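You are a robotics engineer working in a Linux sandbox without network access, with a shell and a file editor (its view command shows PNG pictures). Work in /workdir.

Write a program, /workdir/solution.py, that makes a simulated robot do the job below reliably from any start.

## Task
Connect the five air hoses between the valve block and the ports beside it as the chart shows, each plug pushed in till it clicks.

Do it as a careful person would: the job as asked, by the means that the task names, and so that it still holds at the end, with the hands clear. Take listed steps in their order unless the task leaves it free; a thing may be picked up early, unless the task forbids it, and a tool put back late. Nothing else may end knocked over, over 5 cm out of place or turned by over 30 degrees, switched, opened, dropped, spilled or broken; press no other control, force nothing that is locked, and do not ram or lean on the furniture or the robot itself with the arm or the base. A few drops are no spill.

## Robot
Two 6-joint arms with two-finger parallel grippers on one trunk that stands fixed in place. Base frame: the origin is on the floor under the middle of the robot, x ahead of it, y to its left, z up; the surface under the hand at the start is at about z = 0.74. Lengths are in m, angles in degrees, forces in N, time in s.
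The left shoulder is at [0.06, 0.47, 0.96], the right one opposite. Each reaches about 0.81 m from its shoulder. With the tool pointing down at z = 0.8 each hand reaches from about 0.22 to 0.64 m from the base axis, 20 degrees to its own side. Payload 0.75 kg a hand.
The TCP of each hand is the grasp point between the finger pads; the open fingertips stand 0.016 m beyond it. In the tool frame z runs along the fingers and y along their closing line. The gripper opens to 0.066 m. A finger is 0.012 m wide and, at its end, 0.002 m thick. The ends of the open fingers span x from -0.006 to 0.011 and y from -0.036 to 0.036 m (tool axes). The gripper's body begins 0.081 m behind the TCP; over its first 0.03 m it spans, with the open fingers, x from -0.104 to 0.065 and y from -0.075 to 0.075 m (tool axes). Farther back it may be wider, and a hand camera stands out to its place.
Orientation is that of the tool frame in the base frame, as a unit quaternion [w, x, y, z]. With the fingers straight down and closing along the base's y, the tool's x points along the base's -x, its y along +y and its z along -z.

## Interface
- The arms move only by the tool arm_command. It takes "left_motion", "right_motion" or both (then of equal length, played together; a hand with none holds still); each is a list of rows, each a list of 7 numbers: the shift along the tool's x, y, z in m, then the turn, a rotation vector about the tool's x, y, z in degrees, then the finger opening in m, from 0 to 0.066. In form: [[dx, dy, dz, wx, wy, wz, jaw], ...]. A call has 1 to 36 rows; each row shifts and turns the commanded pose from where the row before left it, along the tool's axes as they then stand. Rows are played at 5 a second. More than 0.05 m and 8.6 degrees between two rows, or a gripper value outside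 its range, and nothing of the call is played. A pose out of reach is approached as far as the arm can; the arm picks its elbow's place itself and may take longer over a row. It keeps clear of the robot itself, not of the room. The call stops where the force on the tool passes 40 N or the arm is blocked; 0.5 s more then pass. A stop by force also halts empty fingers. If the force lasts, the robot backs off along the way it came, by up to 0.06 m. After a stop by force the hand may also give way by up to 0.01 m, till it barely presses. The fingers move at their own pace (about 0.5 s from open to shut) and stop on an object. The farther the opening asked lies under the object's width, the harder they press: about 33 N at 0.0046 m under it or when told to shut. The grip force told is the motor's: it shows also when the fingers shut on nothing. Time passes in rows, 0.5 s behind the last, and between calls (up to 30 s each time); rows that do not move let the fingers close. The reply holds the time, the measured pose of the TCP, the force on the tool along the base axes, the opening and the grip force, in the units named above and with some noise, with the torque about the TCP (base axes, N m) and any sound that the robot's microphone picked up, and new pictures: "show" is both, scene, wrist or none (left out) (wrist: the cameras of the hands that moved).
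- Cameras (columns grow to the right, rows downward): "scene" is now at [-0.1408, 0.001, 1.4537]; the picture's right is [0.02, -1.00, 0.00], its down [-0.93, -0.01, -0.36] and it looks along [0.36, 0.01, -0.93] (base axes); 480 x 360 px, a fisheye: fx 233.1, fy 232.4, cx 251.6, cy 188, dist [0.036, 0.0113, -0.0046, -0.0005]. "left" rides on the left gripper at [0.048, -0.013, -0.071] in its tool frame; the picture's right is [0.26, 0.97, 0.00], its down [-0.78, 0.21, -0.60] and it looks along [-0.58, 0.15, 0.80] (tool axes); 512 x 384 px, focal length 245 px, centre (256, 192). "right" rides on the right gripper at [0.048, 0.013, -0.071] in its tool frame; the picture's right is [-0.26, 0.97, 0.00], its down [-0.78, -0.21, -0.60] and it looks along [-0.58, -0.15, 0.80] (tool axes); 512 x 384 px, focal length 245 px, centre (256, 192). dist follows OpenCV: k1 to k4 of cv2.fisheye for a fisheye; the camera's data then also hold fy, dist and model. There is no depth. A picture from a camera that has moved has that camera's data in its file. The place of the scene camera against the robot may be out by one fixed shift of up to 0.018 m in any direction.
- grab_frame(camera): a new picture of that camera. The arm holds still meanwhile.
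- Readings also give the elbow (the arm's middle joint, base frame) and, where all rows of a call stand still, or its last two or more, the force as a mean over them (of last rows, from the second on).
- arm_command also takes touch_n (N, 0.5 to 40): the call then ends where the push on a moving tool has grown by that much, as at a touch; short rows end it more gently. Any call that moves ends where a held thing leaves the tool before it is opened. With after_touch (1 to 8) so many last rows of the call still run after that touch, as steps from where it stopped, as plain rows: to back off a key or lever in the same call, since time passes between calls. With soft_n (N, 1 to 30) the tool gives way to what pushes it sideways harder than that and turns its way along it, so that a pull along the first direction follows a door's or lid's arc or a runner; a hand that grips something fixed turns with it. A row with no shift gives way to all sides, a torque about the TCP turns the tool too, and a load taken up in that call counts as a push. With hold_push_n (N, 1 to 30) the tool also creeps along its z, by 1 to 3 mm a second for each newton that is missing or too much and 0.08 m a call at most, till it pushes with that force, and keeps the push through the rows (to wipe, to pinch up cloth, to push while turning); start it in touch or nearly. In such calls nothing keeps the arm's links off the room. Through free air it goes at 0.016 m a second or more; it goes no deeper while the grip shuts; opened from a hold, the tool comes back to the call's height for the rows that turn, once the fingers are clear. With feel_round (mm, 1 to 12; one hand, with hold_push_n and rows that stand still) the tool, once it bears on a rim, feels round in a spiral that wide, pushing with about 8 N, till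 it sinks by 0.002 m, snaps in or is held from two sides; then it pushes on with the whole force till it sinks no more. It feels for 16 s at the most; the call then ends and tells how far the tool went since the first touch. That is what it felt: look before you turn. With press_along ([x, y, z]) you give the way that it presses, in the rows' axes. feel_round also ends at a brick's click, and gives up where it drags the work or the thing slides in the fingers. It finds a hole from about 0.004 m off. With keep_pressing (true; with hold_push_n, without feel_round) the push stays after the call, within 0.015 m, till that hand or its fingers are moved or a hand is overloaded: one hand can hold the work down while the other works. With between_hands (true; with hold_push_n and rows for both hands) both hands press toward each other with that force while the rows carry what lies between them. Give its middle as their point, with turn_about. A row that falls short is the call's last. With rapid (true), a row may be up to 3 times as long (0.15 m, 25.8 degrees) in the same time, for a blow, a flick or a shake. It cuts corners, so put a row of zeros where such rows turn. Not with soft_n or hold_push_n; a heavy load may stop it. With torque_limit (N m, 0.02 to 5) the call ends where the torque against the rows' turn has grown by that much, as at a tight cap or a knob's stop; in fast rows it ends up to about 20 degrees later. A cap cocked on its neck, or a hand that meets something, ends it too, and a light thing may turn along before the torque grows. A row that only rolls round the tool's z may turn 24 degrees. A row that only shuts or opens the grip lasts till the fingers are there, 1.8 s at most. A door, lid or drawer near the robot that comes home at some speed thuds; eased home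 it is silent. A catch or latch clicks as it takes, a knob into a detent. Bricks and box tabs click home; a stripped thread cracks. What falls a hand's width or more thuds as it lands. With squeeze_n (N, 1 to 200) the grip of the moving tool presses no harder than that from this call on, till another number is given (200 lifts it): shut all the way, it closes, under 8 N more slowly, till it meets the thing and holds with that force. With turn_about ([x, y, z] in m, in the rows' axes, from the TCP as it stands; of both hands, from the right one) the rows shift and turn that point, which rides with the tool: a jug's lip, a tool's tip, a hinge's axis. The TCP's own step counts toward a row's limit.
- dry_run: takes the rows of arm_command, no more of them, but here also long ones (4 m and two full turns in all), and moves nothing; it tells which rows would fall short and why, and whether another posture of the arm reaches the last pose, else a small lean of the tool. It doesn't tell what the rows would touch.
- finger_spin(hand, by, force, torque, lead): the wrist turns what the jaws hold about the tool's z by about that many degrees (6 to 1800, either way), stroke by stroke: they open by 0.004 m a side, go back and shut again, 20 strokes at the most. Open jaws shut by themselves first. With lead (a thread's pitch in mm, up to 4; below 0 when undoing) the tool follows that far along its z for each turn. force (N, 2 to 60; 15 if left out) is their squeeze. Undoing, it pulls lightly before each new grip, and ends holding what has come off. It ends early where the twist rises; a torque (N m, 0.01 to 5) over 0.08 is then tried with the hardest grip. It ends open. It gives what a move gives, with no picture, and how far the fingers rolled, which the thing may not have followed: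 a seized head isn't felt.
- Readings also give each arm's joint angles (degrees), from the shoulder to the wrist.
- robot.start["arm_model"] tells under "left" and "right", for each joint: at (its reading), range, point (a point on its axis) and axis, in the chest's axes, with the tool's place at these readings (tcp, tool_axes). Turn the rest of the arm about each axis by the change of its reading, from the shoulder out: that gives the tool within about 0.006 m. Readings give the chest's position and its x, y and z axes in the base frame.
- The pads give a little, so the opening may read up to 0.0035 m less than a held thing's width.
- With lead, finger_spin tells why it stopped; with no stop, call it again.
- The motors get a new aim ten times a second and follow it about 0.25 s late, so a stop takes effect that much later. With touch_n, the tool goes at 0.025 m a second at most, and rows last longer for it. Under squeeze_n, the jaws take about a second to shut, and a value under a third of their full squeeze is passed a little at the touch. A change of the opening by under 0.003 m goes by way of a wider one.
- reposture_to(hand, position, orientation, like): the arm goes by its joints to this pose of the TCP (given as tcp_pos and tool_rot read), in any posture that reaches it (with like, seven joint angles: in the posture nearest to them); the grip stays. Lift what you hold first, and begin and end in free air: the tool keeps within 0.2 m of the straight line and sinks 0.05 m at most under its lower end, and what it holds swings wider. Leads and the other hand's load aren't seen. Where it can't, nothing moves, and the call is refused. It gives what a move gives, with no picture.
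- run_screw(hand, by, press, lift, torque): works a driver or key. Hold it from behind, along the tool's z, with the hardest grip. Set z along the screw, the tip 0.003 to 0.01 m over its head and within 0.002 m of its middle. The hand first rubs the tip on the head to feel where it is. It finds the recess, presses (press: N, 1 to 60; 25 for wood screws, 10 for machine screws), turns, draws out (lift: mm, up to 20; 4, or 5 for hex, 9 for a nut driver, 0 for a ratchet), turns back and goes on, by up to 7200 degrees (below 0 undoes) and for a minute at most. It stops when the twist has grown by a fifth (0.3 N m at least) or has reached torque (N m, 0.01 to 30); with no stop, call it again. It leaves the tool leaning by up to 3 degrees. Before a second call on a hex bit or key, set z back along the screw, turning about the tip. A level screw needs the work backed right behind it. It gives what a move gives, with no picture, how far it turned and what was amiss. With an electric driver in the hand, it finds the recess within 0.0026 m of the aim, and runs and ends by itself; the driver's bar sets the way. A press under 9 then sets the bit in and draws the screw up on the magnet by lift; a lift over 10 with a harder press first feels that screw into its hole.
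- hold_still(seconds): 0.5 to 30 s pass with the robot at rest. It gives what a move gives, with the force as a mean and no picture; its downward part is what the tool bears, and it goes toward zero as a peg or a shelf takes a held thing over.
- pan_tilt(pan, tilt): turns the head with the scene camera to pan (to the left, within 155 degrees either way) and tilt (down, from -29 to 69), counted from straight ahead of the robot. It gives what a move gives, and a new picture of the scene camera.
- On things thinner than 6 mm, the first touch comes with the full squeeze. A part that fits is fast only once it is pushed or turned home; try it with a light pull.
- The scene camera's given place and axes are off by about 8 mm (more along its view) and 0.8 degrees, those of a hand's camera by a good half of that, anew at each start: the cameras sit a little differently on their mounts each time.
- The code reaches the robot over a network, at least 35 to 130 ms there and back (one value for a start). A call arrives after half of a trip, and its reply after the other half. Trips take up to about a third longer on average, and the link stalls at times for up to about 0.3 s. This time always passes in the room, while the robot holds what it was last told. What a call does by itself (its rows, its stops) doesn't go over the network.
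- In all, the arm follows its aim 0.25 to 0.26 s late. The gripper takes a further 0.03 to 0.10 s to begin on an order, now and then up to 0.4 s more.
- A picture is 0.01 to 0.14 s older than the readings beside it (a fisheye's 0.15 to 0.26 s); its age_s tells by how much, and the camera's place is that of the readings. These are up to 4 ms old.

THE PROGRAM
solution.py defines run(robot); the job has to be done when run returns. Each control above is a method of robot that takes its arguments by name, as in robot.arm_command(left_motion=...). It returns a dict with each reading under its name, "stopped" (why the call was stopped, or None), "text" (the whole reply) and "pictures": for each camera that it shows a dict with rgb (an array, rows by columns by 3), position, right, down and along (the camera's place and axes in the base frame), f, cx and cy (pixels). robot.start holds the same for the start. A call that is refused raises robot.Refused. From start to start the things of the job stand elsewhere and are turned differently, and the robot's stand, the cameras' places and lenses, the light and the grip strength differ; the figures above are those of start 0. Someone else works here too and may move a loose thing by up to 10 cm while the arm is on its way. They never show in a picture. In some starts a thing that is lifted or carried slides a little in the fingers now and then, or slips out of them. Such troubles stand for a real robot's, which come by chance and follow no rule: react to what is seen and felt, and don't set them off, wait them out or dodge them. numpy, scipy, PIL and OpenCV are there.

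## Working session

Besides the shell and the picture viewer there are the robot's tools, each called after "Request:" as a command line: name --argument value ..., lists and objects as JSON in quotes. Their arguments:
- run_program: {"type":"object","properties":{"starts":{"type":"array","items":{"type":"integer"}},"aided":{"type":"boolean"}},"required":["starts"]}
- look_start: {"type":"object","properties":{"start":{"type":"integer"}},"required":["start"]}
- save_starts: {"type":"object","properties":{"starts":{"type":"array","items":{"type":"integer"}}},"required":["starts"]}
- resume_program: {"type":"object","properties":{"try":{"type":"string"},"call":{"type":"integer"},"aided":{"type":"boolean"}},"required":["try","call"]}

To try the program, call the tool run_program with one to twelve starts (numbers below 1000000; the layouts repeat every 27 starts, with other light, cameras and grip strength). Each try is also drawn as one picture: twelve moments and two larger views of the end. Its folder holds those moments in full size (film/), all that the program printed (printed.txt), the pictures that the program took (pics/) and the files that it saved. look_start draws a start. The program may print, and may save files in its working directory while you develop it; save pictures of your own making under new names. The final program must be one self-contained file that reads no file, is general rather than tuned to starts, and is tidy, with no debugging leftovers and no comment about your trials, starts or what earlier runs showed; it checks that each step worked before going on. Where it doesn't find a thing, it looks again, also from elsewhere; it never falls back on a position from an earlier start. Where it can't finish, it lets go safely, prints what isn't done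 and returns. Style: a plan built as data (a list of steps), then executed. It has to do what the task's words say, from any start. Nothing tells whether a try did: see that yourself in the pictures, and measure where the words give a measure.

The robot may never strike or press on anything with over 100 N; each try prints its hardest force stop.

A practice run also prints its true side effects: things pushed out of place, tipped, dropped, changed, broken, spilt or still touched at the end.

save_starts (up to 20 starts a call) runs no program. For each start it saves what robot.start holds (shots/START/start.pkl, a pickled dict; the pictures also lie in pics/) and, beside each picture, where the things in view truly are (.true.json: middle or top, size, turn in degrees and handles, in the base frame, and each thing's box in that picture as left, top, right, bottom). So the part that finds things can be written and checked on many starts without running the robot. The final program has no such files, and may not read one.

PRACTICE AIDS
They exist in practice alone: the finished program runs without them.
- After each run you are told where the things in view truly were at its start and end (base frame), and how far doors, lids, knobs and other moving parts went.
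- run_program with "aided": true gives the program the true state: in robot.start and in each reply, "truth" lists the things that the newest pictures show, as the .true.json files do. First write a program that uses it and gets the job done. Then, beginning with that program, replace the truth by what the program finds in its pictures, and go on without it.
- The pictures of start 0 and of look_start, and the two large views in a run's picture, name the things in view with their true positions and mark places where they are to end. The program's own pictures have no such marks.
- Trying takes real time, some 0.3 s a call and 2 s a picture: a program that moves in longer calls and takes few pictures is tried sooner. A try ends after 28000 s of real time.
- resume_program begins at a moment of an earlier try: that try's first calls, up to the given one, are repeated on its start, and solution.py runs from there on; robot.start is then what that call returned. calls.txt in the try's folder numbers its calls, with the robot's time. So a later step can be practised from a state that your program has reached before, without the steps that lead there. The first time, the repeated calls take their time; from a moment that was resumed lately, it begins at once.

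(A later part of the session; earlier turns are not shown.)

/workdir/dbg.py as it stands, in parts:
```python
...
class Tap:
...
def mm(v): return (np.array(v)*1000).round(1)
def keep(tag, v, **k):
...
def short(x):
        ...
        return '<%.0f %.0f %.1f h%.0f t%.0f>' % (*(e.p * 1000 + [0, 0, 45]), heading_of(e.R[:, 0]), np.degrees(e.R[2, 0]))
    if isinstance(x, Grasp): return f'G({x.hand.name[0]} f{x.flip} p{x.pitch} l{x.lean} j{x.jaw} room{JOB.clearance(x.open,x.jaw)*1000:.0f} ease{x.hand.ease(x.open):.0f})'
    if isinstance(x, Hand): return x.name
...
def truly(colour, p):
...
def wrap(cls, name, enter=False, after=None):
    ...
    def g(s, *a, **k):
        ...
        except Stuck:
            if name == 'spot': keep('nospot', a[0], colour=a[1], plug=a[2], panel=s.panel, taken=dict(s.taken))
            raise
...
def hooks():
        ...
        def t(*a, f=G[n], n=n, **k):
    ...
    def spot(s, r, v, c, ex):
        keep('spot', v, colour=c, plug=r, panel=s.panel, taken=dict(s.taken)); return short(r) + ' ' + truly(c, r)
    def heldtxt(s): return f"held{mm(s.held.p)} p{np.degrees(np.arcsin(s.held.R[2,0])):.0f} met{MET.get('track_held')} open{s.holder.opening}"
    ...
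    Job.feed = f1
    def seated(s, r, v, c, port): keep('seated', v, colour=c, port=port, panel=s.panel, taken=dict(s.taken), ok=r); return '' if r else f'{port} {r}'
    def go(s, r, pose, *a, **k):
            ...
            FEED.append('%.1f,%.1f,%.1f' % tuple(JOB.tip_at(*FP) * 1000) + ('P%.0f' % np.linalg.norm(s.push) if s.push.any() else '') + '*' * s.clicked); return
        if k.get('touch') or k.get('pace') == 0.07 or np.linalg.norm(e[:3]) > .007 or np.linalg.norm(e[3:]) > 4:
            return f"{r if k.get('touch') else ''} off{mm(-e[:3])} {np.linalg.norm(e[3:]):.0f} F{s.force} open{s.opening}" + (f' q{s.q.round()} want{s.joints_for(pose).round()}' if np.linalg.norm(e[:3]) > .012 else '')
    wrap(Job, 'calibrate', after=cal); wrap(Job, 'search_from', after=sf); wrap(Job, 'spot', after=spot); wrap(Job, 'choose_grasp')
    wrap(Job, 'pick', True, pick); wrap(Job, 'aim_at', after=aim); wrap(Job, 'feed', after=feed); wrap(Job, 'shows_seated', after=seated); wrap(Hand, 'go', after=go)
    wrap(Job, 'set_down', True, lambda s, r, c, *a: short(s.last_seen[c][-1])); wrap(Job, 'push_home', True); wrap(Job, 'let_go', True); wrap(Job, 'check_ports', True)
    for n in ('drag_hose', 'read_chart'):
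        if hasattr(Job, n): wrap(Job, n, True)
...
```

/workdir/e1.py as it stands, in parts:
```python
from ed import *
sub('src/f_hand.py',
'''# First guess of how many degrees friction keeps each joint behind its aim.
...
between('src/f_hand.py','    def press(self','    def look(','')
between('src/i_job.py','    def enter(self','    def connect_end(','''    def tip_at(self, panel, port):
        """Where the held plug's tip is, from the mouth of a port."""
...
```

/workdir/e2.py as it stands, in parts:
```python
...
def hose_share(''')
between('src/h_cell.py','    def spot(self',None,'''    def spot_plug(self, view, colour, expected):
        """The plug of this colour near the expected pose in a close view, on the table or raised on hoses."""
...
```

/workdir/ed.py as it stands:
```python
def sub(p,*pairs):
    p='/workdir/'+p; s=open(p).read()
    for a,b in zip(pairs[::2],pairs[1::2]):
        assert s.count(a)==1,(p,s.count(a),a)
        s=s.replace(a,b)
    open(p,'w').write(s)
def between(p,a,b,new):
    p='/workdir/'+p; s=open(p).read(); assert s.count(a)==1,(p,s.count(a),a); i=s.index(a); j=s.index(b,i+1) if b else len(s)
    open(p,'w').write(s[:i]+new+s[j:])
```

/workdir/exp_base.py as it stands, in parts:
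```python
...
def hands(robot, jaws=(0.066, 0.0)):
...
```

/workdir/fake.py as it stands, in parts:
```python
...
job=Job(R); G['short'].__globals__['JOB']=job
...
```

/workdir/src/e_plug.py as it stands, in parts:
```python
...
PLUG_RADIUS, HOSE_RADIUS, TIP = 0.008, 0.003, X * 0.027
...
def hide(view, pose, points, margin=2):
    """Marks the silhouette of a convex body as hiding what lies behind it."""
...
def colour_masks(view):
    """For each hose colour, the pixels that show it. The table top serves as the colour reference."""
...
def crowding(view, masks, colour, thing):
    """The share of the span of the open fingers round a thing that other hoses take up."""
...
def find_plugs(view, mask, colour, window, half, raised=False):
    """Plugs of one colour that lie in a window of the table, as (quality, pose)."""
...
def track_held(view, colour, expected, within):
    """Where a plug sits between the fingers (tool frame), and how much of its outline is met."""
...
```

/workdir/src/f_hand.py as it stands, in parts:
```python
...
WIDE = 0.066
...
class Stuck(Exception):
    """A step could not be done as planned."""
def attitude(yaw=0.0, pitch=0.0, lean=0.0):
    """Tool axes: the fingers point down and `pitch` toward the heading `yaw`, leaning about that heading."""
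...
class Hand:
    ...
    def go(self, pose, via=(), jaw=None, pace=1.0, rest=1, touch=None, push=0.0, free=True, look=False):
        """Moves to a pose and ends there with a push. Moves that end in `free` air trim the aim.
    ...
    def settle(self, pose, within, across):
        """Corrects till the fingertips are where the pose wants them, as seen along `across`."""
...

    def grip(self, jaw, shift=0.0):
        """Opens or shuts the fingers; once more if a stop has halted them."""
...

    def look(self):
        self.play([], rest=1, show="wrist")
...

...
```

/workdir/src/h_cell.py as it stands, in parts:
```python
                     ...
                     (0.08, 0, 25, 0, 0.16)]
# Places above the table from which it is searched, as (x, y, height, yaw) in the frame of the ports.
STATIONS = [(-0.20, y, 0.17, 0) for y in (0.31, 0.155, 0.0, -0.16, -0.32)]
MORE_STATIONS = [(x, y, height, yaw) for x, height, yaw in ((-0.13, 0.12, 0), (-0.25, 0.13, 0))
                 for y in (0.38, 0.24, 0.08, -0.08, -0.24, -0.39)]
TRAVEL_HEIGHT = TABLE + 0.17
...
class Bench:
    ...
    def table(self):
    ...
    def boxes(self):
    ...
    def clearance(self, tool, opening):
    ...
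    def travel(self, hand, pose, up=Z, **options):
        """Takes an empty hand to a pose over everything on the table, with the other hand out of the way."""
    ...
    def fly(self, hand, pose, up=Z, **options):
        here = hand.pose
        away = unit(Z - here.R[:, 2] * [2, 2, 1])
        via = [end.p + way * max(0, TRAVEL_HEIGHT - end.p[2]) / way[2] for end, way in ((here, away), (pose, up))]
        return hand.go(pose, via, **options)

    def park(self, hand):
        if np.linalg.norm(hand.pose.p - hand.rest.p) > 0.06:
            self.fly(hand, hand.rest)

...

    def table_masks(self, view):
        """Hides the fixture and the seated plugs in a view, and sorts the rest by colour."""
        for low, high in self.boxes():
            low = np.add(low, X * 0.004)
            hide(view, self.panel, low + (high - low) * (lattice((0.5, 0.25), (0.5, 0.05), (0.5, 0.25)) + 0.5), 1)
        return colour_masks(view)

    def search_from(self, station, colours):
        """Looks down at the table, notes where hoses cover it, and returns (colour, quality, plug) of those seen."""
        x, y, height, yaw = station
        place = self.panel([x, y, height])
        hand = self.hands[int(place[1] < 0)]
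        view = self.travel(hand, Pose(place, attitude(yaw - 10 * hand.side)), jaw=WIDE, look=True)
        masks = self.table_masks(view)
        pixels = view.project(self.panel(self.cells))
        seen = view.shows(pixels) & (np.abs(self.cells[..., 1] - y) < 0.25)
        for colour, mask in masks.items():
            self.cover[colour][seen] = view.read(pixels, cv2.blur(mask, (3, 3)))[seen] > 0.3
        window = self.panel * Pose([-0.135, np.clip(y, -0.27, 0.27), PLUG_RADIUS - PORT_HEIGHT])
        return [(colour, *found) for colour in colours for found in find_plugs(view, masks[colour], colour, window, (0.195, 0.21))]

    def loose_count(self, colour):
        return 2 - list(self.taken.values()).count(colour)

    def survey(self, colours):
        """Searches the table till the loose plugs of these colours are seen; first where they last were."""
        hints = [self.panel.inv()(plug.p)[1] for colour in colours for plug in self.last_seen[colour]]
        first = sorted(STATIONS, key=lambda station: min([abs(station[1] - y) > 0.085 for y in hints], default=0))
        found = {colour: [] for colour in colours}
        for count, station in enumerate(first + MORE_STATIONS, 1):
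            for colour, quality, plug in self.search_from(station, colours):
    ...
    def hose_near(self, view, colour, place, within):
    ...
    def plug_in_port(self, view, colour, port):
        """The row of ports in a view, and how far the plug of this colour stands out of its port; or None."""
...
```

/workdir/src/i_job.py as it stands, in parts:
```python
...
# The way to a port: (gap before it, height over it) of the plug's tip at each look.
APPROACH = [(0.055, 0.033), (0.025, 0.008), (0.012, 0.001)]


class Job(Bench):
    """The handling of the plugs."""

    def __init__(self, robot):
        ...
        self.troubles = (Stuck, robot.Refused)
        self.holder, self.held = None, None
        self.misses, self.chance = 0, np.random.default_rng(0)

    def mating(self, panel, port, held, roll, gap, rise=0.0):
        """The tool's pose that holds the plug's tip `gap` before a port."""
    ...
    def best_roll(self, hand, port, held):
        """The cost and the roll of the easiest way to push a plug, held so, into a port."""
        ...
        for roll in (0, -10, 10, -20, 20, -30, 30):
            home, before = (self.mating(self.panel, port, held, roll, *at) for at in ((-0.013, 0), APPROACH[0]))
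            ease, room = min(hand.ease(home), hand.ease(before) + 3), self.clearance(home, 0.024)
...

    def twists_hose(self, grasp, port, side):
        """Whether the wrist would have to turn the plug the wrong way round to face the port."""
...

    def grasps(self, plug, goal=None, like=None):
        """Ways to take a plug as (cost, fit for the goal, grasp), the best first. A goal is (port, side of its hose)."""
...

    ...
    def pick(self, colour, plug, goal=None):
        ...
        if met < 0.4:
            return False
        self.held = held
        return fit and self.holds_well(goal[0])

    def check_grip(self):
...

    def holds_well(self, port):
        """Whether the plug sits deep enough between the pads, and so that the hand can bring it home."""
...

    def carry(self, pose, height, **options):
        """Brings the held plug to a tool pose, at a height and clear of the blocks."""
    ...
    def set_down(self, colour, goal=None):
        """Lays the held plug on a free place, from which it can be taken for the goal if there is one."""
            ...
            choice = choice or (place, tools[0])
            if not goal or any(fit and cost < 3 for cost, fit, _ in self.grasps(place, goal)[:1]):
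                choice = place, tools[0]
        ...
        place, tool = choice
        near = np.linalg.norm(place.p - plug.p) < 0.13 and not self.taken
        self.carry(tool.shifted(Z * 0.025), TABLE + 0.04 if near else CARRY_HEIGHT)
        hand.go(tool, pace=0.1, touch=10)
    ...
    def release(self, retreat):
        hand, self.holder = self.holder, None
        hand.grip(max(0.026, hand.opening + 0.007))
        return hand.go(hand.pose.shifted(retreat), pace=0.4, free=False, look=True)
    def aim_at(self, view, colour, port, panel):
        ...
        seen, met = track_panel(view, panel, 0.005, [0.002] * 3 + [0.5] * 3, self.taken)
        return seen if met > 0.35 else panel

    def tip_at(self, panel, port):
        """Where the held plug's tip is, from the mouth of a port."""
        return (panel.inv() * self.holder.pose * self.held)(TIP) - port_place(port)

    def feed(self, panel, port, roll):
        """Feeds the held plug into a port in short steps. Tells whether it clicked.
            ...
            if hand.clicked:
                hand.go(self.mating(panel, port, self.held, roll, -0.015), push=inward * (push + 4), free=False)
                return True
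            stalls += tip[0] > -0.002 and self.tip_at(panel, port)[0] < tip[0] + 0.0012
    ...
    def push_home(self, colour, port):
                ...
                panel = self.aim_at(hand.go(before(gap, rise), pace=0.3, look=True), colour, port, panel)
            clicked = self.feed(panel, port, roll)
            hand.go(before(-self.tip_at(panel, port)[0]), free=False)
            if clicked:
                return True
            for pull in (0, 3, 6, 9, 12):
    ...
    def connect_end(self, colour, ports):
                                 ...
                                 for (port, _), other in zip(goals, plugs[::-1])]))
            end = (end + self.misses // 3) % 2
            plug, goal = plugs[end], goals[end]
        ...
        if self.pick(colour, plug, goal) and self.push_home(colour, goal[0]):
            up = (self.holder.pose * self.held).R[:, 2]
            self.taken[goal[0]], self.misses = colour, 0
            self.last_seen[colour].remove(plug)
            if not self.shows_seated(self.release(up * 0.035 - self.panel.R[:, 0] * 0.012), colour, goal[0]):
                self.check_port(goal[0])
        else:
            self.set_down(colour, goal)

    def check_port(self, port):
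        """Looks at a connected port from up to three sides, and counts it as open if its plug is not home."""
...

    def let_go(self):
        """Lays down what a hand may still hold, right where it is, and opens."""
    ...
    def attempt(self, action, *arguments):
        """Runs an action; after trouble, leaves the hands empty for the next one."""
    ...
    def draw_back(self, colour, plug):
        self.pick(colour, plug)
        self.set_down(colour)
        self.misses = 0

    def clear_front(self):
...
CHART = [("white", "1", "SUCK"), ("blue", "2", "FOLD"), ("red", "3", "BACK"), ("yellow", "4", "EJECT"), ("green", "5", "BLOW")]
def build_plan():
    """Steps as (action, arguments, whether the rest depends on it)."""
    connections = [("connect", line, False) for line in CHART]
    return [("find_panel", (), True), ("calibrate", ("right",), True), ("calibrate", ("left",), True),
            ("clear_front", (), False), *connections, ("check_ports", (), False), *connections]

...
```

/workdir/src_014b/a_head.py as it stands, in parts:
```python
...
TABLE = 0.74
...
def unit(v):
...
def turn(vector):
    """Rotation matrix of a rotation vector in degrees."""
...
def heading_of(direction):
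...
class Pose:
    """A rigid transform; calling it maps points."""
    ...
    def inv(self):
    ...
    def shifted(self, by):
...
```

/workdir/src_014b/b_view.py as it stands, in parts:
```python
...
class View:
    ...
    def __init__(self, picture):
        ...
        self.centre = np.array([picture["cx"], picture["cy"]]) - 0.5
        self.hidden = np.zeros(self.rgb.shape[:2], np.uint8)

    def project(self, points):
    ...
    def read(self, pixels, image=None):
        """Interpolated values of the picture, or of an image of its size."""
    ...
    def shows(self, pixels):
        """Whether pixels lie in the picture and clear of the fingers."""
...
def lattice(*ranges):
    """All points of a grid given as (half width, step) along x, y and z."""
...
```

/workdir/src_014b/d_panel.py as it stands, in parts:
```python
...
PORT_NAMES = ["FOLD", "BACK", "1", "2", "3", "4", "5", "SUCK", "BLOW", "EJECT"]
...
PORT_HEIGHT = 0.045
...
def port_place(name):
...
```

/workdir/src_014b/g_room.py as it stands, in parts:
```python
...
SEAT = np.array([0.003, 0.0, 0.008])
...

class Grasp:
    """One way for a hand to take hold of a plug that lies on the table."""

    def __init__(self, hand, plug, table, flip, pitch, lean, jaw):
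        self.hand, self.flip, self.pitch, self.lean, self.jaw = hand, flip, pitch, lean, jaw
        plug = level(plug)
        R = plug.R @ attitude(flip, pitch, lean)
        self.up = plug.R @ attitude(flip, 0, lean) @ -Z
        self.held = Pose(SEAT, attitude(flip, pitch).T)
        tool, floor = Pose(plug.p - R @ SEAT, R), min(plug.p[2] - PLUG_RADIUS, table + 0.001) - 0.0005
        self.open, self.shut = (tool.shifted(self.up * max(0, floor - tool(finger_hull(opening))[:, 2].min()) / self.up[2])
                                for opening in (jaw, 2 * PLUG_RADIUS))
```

View /workdir/v/a.png

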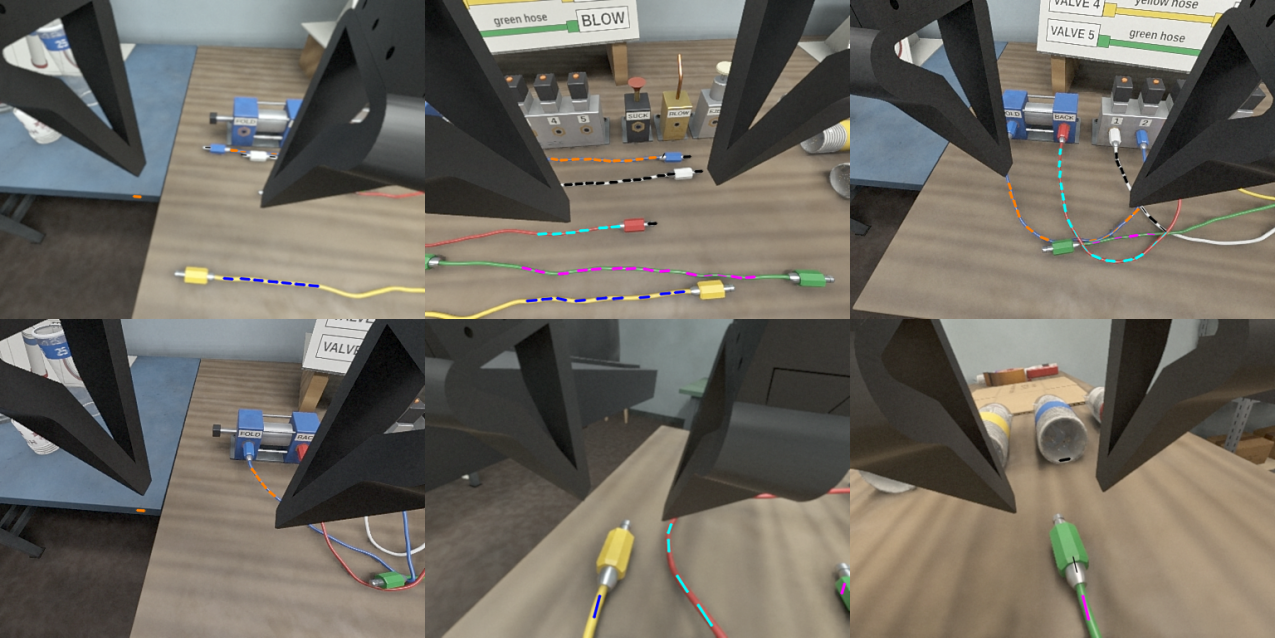

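```bash
cd /workdir && cat > e3.py <<'EOF'
from ed import *
between('src/g_room.py','class Grasp:',None,'''class Grasp:
    """One way for a hand to take hold of a plug, or a piece of hose, that lies on the table."""

    def __init__(self, hand, thing, radius, table, flip, pitch, lean, play):
        self.hand, self.radius, self.flip, self.pitch, self.lean = hand, radius, flip, pitch, lean
        self.play, self.jaw = play, 2 * radius + play
        thing = level(thing)
        R = thing.R @ attitude(flip, pitch, lean)
        self.up = thing.R @ attitude(flip, 0, lean) @ -Z
        self.held = Pose(SEAT, attitude(flip, pitch).T)
        tool, floor = Pose(thing.p - R @ SEAT, R), min(thing.p[2] - PLUG_RADIUS, table + 0.001) - 0.0005
        lifts = (max(0, floor - tool(finger_hull(opening))[:, 2].min()) for opening in (self.jaw, 2 * radius))
        self.open, self.shut = (tool.shifted(self.up * lift / self.up[2]) for lift in lifts)
        self.above = self.open.shifted(self.up * 0.045)
''')
between('src/f_hand.py','    def grip(self','    def look(','''    def grip(self, jaw):
        """Opens or shuts the fingers; once more if a stop has halted them."""
        self.jaw = float(jaw)
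        if self.play([], rest=4):
            self.play([], rest=4)

''')
sub('src/h_cell.py','self.fly(hand, hand.rest)','self.fly(hand, hand.rest, jaw=WIDE)',
'''        here = hand.pose
        away = unit(Z - here.R[:, 2] * [2, 2, 1])
        via = [end.p + way * max(0, TRAVEL_HEIGHT - end.p[2]) / way[2] for end, way in ((here, away), (pose, up))]
''','''        away = unit(Z - hand.pose.R[:, 2] * [2, 2, 1])
        if hand.jaw < WIDE and self.clearance(hand.pose, WIDE) < 0.004:
            hand.go(hand.pose.shifted(away * 0.03 - X * 0.025), pace=0.5)
        if hand.jaw < WIDE and hand.pose.p[2] < TRAVEL_HEIGHT - 0.03:
            hand.grip(WIDE)
        via = [end.p + way * max(0, TRAVEL_HEIGHT - end.p[2]) / way[2] for end, way in ((hand.pose, away), (pose, up))]
''',
'''# Places above the table from which it is searched, as (x, y, height, yaw) in the frame of the ports.
STATIONS = [(-0.20, y, 0.17, 0) for y in (0.31, 0.155, 0.0, -0.16, -0.32)]
MORE_STATIONS = [(x, y, height, yaw) for x, height, yaw in ((-0.13, 0.12, 0), (-0.25, 0.13, 0))
''','''# Places from which the table is searched, in the frame of the ports.
STATIONS = [(-0.20, y, 0.17) for y in (0.31, 0.155, 0.0, -0.16, -0.32)]
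MORE_STATIONS = [(x, y, height) for x, height in ((-0.13, 0.12), (-0.25, 0.13))
''')
between('src/h_cell.py','    def table_masks(','    def loose_count(','''    def table_masks(self, view):
        """Hides the fixture and the seated plugs in a view, and sorts the rest by colour."""
        if view.masks is None:
            shares = lattice((0.5, 0.25), (0.5, 0.05), (0.5, 0.25)) + 0.5
            for low, high in self.boxes():
                low = np.add(low, X * 0.004)
                hide(view, self.panel, low + (high - low) * shares, 1)
            view.masks = colour_masks(view)
        return view.masks

    def look_down(self, station):
        """Looks at the table from above, and notes where hoses cover it."""
        place = self.panel(station)
        hand = self.hands[int(place[1] < 0)]
        view = self.travel(hand, Pose(place, attitude(-10 * hand.side)), jaw=WIDE, look=True)
        masks = self.table_masks(view)
        pixels = view.project(self.panel(self.cells))
        seen = view.shows(pixels) & (np.abs(self.cells[..., 1] - station[1]) < 0.25)
        for colour, mask in masks.items():
            self.cover[colour][seen] = view.read(pixels, cv2.blur(mask, (3, 3)))[seen] > 0.3
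        return view

    def search_from(self, station, colours):
        """The plugs that are seen from a station, as (colour, quality, pose)."""
        view = self.look_down(station)
        window = self.panel * Pose([-0.135, np.clip(station[1], -0.27, 0.27), PLUG_RADIUS - PORT_HEIGHT])
        return [(colour, *found) for colour in colours
                for found in find_plugs(view, view.masks[colour], colour, window, (0.195, 0.21))]

''')
sub('src/b_view.py',"        self.hidden = np.zeros(self.rgb.shape[:2], np.uint8)\n","        self.hidden, self.masks = np.zeros(self.rgb.shape[:2], np.uint8), None\n")
p='src/i_job.py'
sub(p,'''(0.012, 0.001)]
''','''(0.012, 0.001)]
# Where the left camera sees a plug's tip that is in line with its port; the right one sees the mirror image.
TIP_BIAS = np.array([0, -0.0004, 0.0007])
HOVER_JAW = 0.036
''',
'''        self.misses, self.chance = 0, np.random.default_rng(0)
''','''        self.misses, self.drags, self.chance = 0, 0, np.random.default_rng(0)
''')
between(p,'    def grasps(self','    def holds_well(','''    def grasps(self, thing, radius=PLUG_RADIUS, goal=None, like=None):
        """Ways to take a thing as (cost, fit for the goal, grasp), the best first.

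        A goal is a port with the side on which the hose is to leave it. With `like`, only ways near that grasp."""
        styles, leans = product(self.hands, (0, 180), (22, 32, 42, 10, 0, -12)), np.arange(-32, 33, 8)
        if like:
            styles, leans = [(like.hand, like.flip, like.pitch)], like.lean + np.arange(-8, 9, 4)
        elif radius == HOSE_RADIUS:
            styles = product(self.hands, (0, 180), (0, 18, -12))
        options = []
        for hand, flip, pitch in styles:
            onward = np.inf
            if goal and not flip and pitch > 15:
                onward = self.best_roll(hand, goal[0], Pose(SEAT, attitude(0, pitch).T))[0]
            for lean, play in product(leans, (0.013, 0.007)):
                grasp = Grasp(hand, thing, radius, self.table, flip, pitch, lean, play)
                room = min(self.clearance(grasp.open, grasp.jaw), self.clearance(grasp.above, HOVER_JAW) * 3 - 0.012)
                if room < -0.008 and not like:
                    continue
                ease = min(hand.ease(grasp.open), hand.ease(grasp.above) + 2) + (3 if like else 0)
                cost = 0.06 * abs(lean) + 0.02 * abs(pitch - (22 if onward < np.inf else 5)) + flip / 360
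                cost += 130 * (0.013 - play) + 0.25 * max(0, 7 - ease) + 400 * (max(0, 0.004 - room) + max(0, -room))
                if ease > 0:
                    options.append([cost + (min(onward, 4) if goal else 0), onward < np.inf, grasp])
        for option in sorted(options, key=lambda option: option[0]):
            if option[1]:
                if not self.twists_hose(option[2], *goal):
                    break
                option[:2] = option[0] + 4, False
        return sorted(options, key=lambda option: option[0])

    def choose(self, options):
        """The cheapest of (cost, ...); after misses, one of the nearly cheapest, so that the next try differs."""
        if not options:
            raise Stuck("no hand can get at the plug")
        return min(options, key=lambda option: option[0] + min(self.misses, 3) * self.chance.random())[1:]

    def hover(self, colour, thing, radius, goal=None):
        """Brings a hand over a plug or a piece of hose, till a close look finds it where it was expected."""
        spot = self.spot_plug if radius == PLUG_RADIUS else self.spot_hose
        for _ in range(3):
            fit, grasp = self.choose(self.grasps(thing, radius, goal))
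            view = self.travel(grasp.hand, grasp.above, grasp.up, jaw=HOVER_JAW, look=True)
            before, thing = thing, spot(view, colour, thing)
            if np.linalg.norm(thing.p - before.p) < 0.015 and thing.R[:, 0] @ before.R[:, 0] > 0.95:
                return view, thing, fit, self.choose(self.grasps(thing, radius, like=grasp))[1]
        raise Stuck(f"the {colour} hose was not seen twice in the same place")

    def close_on(self, grasp, held):
        """Lowers the open fingers round a thing, shuts them and lifts it. Returns the view from there."""
        hand, width = grasp.hand, 2 * grasp.radius
        above = grasp.open.shifted(grasp.up * (width + 0.004))
        hand.go(above, jaw=grasp.jaw, pace=0.3)
        hand.settle(above, grasp.play / 5, grasp.up)
        hand.go(grasp.open, pace=0.07, touch=15)
        if (hand.pose.p - grasp.open.p) @ grasp.up > 0.008:
            raise Stuck("something is in the fingers' way")
        hand.go(grasp.shut.shifted(grasp.up * -0.001), jaw=width + 0.003, free=False)
        self.holder, self.held = hand, held
        hand.grip(0 if grasp.radius == PLUG_RADIUS else width - 0.003)
        if not 0.55 * width < hand.opening < width + 0.0025:
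            raise Stuck("the fingers did not close on the thing alone")
        cramped = self.clearance(grasp.shut, width) < 0.02
        view = hand.go(hand.pose.shifted(Z * 0.018 - X * 0.03 if cramped else grasp.up * 0.025), pace=0.3, look=True)
        self.check_grip()
        return view

    def pick(self, colour, plug, goal=None):
        """Lifts a plug, and tells whether it is held well enough for the goal.

        One that lies under a hose or against a block, or has been missed twice, is taken by its own hose."""
        if self.drags >= self.misses // 2 and self.grasps(plug):
            view, plug, fit, grasp = self.hover(colour, plug, PLUG_RADIUS, goal)
            room = self.clearance(grasp.open, grasp.jaw)
            hemmed_in = room < 0 or abs(grasp.lean) > 25 or crowding(view, view.masks, colour, plug) > 0.11
            if room > -0.003 and self.drags >= self.misses // 2 + 2 * hemmed_in:
                held, met = track_held(self.close_on(grasp, grasp.held), colour, grasp.held, 0.008)
                if met > 0.4:
                    self.held = held
                return fit and met > 0.4 and self.holds_well(goal[0])
        self.pick_by_hose(colour, plug)
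        return False

    def pick_by_hose(self, colour, plug):
        """Lifts a plug by the nearest piece of its hose that lies free."""
        self.drags += 1
        plug = Pose([*plug.p[:2], self.table + PLUG_RADIUS], turn(Z * heading_of(plug.R[:, 0])))
        behind = plug(X * -0.04)
        x, y, _ = self.panel.inv()(behind - Y * 0.02 * np.sign(behind[1]))
        view = self.look_down((np.clip(x - 0.08, -0.25, -0.12), y, 0.12))
        pieces, options = self.hose_near(view, colour, behind, 0.12), []
        for crowded, piece in sorted(pieces, key=lambda item: np.linalg.norm(item[1].p - behind))[:8]:
            alone = sum(np.linalg.norm(piece.p - other.p) < 0.025 for _, other in pieces) < 2
            cost = 30 * np.linalg.norm(piece.p - behind) + 25 * crowded + alone
            if np.linalg.norm(piece.p - plug.p) > 0.03:
                options += [(cost + more, piece) for more, _, _ in self.grasps(piece, HOSE_RADIUS)[:1]]
        grasp = self.hover(colour, *self.choose(options), HOSE_RADIUS)[-1]
        self.close_on(grasp, grasp.shut.inv() * plug)

    def check_grip(self):
        if self.holder.opening < (self.holder.jaw + 0.0004 if self.holder.jaw else 0.011):
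            raise Stuck("the fingers lost their hold")

''')
sub(p,"self.grasps(place, goal)[:1]","self.grasps(place, goal=goal)[:1]",
"< 0.13 and not self.taken\n        self.carry(tool.shifted(Z * 0.025), TABLE + 0.04 if","< 0.13 and (hand.jaw or not self.taken)\n        self.carry(tool.shifted(Z * 0.02), TABLE + 0.035 if",
"max(0.026, hand.opening + 0.007)","hand.opening + 0.011",
"        return (panel.inv() * self.holder.pose * self.held)(TIP) - port_place(port)","        return (panel.inv() * self.holder.pose * self.held)(TIP) - port_place(port)",
"        return seen if met > 0.35 else panel","        return seen.shifted(TIP_BIAS * [1, self.holder.side, 1]) if met > 0.35 else panel",
'''            up = (self.holder.pose * self.held).R[:, 2]
            self.taken[goal[0]], self.misses = colour, 0
            self.last_seen[colour].remove(plug)
            if not self.shows_seated(self.release(up * 0.035 - self.panel.R[:, 0] * 0.012), colour, goal[0]):
                self.check_port(goal[0])
        else:
            self.set_down(colour, goal)
''','''            self.taken[goal[0]], self.misses, self.drags = colour, 0, 0
            self.last_seen[colour].remove(plug)
            if not self.leave_seated(goal[0]):
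                self.check_port(goal[0])
        else:
            self.set_down(colour, goal)
            self.misses += 0.5
''',"        self.set_down(colour)\n        self.misses = 0\n","        self.set_down(colour)\n        self.misses, self.drags = 0, 0\n",
"        self.misses = 0\n        for _ in range(12):","        self.misses, self.drags = 0, 0\n        for _ in range(14):")
between(p,'    def check_port(self','    def let_go(','''    def leave_seated(self, port):
        """Lets go of a plug that has been pushed in, and tells whether it is seen to be home."""
        up = (self.holder.pose * self.held).R[:, 2]
        seen = self.plug_in_port(self.release(up * 0.035 - X * 0.012), self.taken[port], port)
        return seen is not None and seen[1] < HOME_PLAY

    def look_at_port(self, port):
        """Looks at a connected port from up to three sides. Tells how far its plug stands out, or None."""
        place, outs = self.panel(port_place(port) + [-0.06, 0, 0.075]), []
        hand = self.hands[int(place[1] < 0)]
        for yaw in (-10, -35, 15):
            pose = Pose(place + Y * -0.001 * yaw * hand.side, attitude(yaw * hand.side, 30))
            if hand.ease(pose) > -4:
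                seen = self.plug_in_port(self.travel(hand, pose, jaw=WIDE, look=True), self.taken[port], port)
                outs += [seen[1]] if seen else []
            if outs and np.mean(outs) < HOME_PLAY - 0.0005:
                break
        return np.median(outs) if outs else None

    def push_again(self, port, out):
        """Takes hold of a plug that has crept out of its port, and pushes it home."""
        holds = [(hand, Pose(SEAT, attitude(0, pitch).T)) for hand, pitch in product(self.hands, (22, 32, 42))]
        options = [(*self.best_roll(hand, port, held), hand, held) for hand, held in holds]
        roll, hand, held = self.choose([option for option in options if option[0] < np.inf])

        def round_plug(panel, gap, lift):
            return self.mating(panel, port, held * Pose(Z * -lift), roll, out - HOME_DEPTH + gap)

        view = self.travel(hand, round_plug(self.panel, 0.012, 0.04), unit(Z - X), jaw=0.029, look=True)
        panel, out = self.plug_in_port(view, self.taken[port], port) or (self.panel, out)
        hand.settle(round_plug(panel, 0.002, 0.02), 0.002, Z)
        hand.go(round_plug(panel, 0.001, 0), pace=0.07, touch=15)
        self.holder, self.held = hand, held
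        hand.grip(0)
        if hand.opening > 0.011:
            self.lean_in(panel, port, roll, (4, 8, 12, 16, 0))
        self.leave_seated(port)

    def check_port(self, port):
        """Sees to it that a connected plug is home. One that has left its port counts as loose again."""
        for tries_left in (2, 1, 0):
            out = self.look_at_port(port)
            if out is None or out < HOME_PLAY or not tries_left:
                break
            self.push_again(port, out)
        if out is None or out > 3 * HOME_PLAY:
            del self.taken[port]

''')
sub(p,'HOVER_JAW = 0.036\n','''# How deep the tip of a plug goes into its port, and by how much it may be seen short of that.
HOME_DEPTH, HOME_PLAY = 0.013, 0.0014
HOVER_JAW = 0.036
''','((-0.013, 0), APPROACH[0])','((-HOME_DEPTH, 0), APPROACH[0])',
'''                hand.go(self.mating(panel, port, self.held, roll, -0.015), push=inward * (push + 4), free=False)
''','''                self.lean_in(panel, port, roll, (max(push + 4, 14), 0))
''','''                break
        return False

    def push_home''','''                break
        self.lean_in(panel, port, roll, [0])
        return False

    def push_home''',
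'''            clicked = self.feed(panel, port, roll)
            hand.go(before(-self.tip_at(panel, port)[0]), free=False)
            if clicked:
''','''            if self.feed(panel, port, roll):
''','    def feed(self','''    def lean_in(self, panel, port, roll, pushes):
        """Pushes the held plug along its port with one force after the other."""
        for push in pushes:
            pose = self.mating(panel, port, self.held, roll, -self.tip_at(panel, port)[0])
            self.holder.go(pose, push=panel.R[:, 0] * push, free=False)

    def feed(self''')
sub('dbg.py',"name == 'spot'","name == 'spot_plug'","wrap(Job, 'spot', after=spot); wrap(Job, 'choose_grasp')","wrap(Job, 'spot_plug', after=spot); wrap(Job, 'spot_hose', after=lambda s, r, v, c, e: keep('hose', v, colour=c, plug=r, panel=s.panel, taken=dict(s.taken)) or short(r)); wrap(Job, 'choose'); wrap(Job, 'close_on', after=lambda s, r, g, h: g.radius < .005 and f'open{g.hand.opening}')",
"return short(r) + ' ' + truly(c, r)","return short(r) + f' crowd{crowding(v, v.masks, c, r):.2f} ' + truly(c, r)",
"ok=r); return '' if r else f'{port} {r}'","ok=r and r[1]); return f'{port} {r and mm(r[1])} ' + str([t['centre'][0] for t in TAP.truth if t['name'] == c + ' hose plug' and abs(t['centre'][1] + .02 - port_place(port)[1]) < .13 and t['centre'][2] > .775]) if not r or r[1] > .001 else ''",
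"wrap(Job, 'shows_seated'","wrap(Job, 'plug_in_port'","('drag_hose', 'read_chart')","('pick_by_hose', 'push_again', 'read_chart')"," j{x.jaw} "," j{x.jaw*1000:.0f} ",
"if k.get('touch') or k.get('pace') == 0.07 or","if (k.get('touch') and (r or np.linalg.norm(e[:3]) > .003)) or")
open('summ.sh','w').write('''for d in "$@"; do f=$d/out.txt; echo "== ${d#runs/} pick $(grep -c ' pick (' $f) hose $(grep -c 'pick_by_hose (' $f) down $(grep -c 'set_down (' $f) feed $(grep -c 'feed -> T' $f)+$(grep -c 'feed -> F' $f) again $(grep -c 'push_again (' $f) $(tail -1 $f | cut -c1-40)"; grep -E "NOT|Error" $f; grep trouble $f | cut -c11-90 | sed 's/ in row [0-9]* ([a-z]* hand)//' | sort | uniq -c; done\n''')
EOF
python e3.py && sh mk.sh && cat fake.py | head -40
```

```text
# kinematic stand-in for smoke tests of the planners
import runpy,pickle,time,numpy as np
G=runpy.run_path('/workdir/solution.py'); globals().update({k:v for k,v in G.items() if k[0]!='_'})
class R: start=pickle.load(open('/workdir/shots/4/start.pkl','rb')); Refused=KeyError
job=Job(R); G['short'].__globals__['JOB']=job
if __name__=='__main__':
  for off in ((0,0),(.05,-.15),(0,.1)):
    job.panel=Pose([.511+off[0],-.02+off[1],.785]); print(off)
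    for port in PORT_NAMES: print('  ',port,[[short(job.best_roll(h,port,Pose(SEAT,attitude(0,p).T))) for p in (22,32,42)] for h in job.hands])
    for x,y,hd,goal in ((-.015,.08,82,('1',1)),(-.013,.31,90,None),(-.02,-.1,-90,None),(-.24,.3,90,('4',1)),(-.1,-.15,-90,('2',-1)),(-.12,-.35,-90,('SUCK',-1))):
        t=time.time(); o=job.grasps(job.panel*Pose([x,y,-.037],turn(Z*hd)),goal); print('  ',x,y,goal,short(o[:2]),round(time.time()-t,1))
```

```bash
cd /workdir && cat > e4.py <<'EOF'
from ed import *
sub('src/h_cell.py',"if hand.jaw < WIDE and self.clearance(hand.pose, WIDE) < 0.004:","if self.panel and self.clearance(hand.pose, WIDE) < 0.004:")
p='src/i_job.py'
sub(p,"end = (end + self.misses // 3) % 2","end = (end + int(self.misses // 4)) % 2",
'''        for port in PORT_NAMES:
            if port in self.taken:
                self.check_port(port)
''','''        """Looks at every connected port, unless no hose has been handled since this was last done."""
        if self.handled:
            self.handled = False
            for port in PORT_NAMES:
                if port in self.taken:
                    self.attempt(self.check_port, port)
''',"        self.holder, self.held = None, None\n","        self.holder, self.held, self.handled = None, None, False\n",
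"        hand, self.holder = self.holder, None\n","        hand, self.holder, self.handled = self.holder, None, True\n",
'''    connections = [("connect", line, False) for line in CHART]
''','''    round_of_work = [("connect", line, False) for line in CHART] + [("check_ports", (), False)]
''','*connections, ("check_ports", (), False), *connections]','*round_of_work * 3]')
sub('fake.py','turn(Z*hd)),goal)','turn(Z*hd)),goal=goal)',"    for port in PORT_NAMES: print","    for port in (): print","short(o[:2]),","short(o[:1]),short(job.grasps(job.panel*Pose([x,y-.04,-.039],turn(Z*hd)),.003)[:1]),")
EOF
python e4.py && sh mk.sh && python fake.py
```

```text
(0, 0)
   -0.015 0.08 ('1', 1) ((4.37 True G(l f0 p22 l-32 j29 room2 ease1))) ((2.45 False G(l f0 p0 l-32 j19 room3 ease8))) 0.9
   -0.013 0.31 None ((1.54 False G(l f0 p0 l-24 j29 room4 ease11))) ((2.78 False G(l f0 p0 l-24 j13 room3 ease14))) 0.7
   -0.02 -0.1 None ((2.52 False G(r f180 p10 l-32 j29 room6 ease11))) ((2.52 False G(r f180 p0 l-32 j19 room11 ease21))) 0.9
   -0.24 0.3 ('4', 1) ((1.66 True G(l f0 p42 l0 j29 room162 ease7))) ((0.1 False G(l f0 p0 l0 j19 room163 ease21))) 0.9
   -0.1 -0.15 ('2', -1) ((0.8 True G(r f0 p32 l0 j29 room22 ease9))) ((0.1 False G(r f0 p0 l0 j19 room26 ease28))) 0.7
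   -0.12 -0.35 ('SUCK', -1) ((0 True G(r f0 p22 l0 j29 room42 ease31))) ((0.1 False G(r f0 p0 l0 j19 room55 ease24))) 0.8
(0.05, -0.15)
   -0.015 0.08 ('1', 1) ((3.29 True G(r f0 p22 l-32 j29 room2 ease5))) ((2.42 False G(r f0 p18 l-32 j19 room4 ease6))) 0.9
   -0.013 0.31 None ((1.54 False G(l f0 p0 l-24 j29 room4 ease14))) ((2.78 False G(l f0 p0 l-24 j13 room3 ease9))) 0.8
   -0.02 -0.1 None ((2.52 False G(r f180 p0 l-32 j29 room6 ease10))) ((2.75 False G(r f180 p0 l-32 j19 room11 ease6))) 0.7
   -0.24 0.3 ('4', 1) ((0.4 True G(r f0 p42 l0 j29 room162 ease7))) ((0.1 False G(l f0 p0 l0 j19 room163 ease24))) 0.9
   -0.1 -0.15 ('2', -1) ((0 True G(r f0 p22 l0 j29 room22 ease23))) ((0.1 False G(r f0 p0 l0 j19 room26 ease31))) 0.7
   -0.12 -0.35 ('SUCK', -1) ((0 True G(r f0 p22 l0 j29 room42 ease32))) ((0.1 False G(r f0 p0 l0 j19 room55 ease31))) 0.7
(0, 0.1)
   -0.015 0.08 ('1', 1) ((6.06 True G(l f0 p42 l-32 j29 room-1 ease2))) ((2.76 False G(l f180 p-12 l32 j19 room4 ease15))) 0.6
   -0.013 0.31 None ((2.01 False G(l f0 p0 l-16 j23 room4 ease14))) ((3.27 False G(l f0 p0 l-24 j13 room3 ease5))) 0.6
   -0.02 -0.1 None ((2.26 False G(l f0 p22 l32 j29 room6 ease10))) ((2.52 False G(r f180 p0 l-32 j19 room11 ease12))) 0.6
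   -0.24 0.3 ('4', 1) ((0 True G(l f0 p22 l0 j29 room162 ease16))) ((0.1 False G(l f0 p0 l0 j19 room163 ease13))) 0.8
   -0.1 -0.15 ('2', -1) ((0.514 True G(l f0 p42 l0 j29 room22 ease7))) ((0.1 False G(r f0 p0 l0 j19 room26 ease18))) 0.7
   -0.12 -0.35 ('SUCK', -1) ((0 True G(r f0 p22 l0 j29 room42 ease27))) ((0.1 False G(r f0 p0 l0 j19 room55 ease27))) 0.7
```

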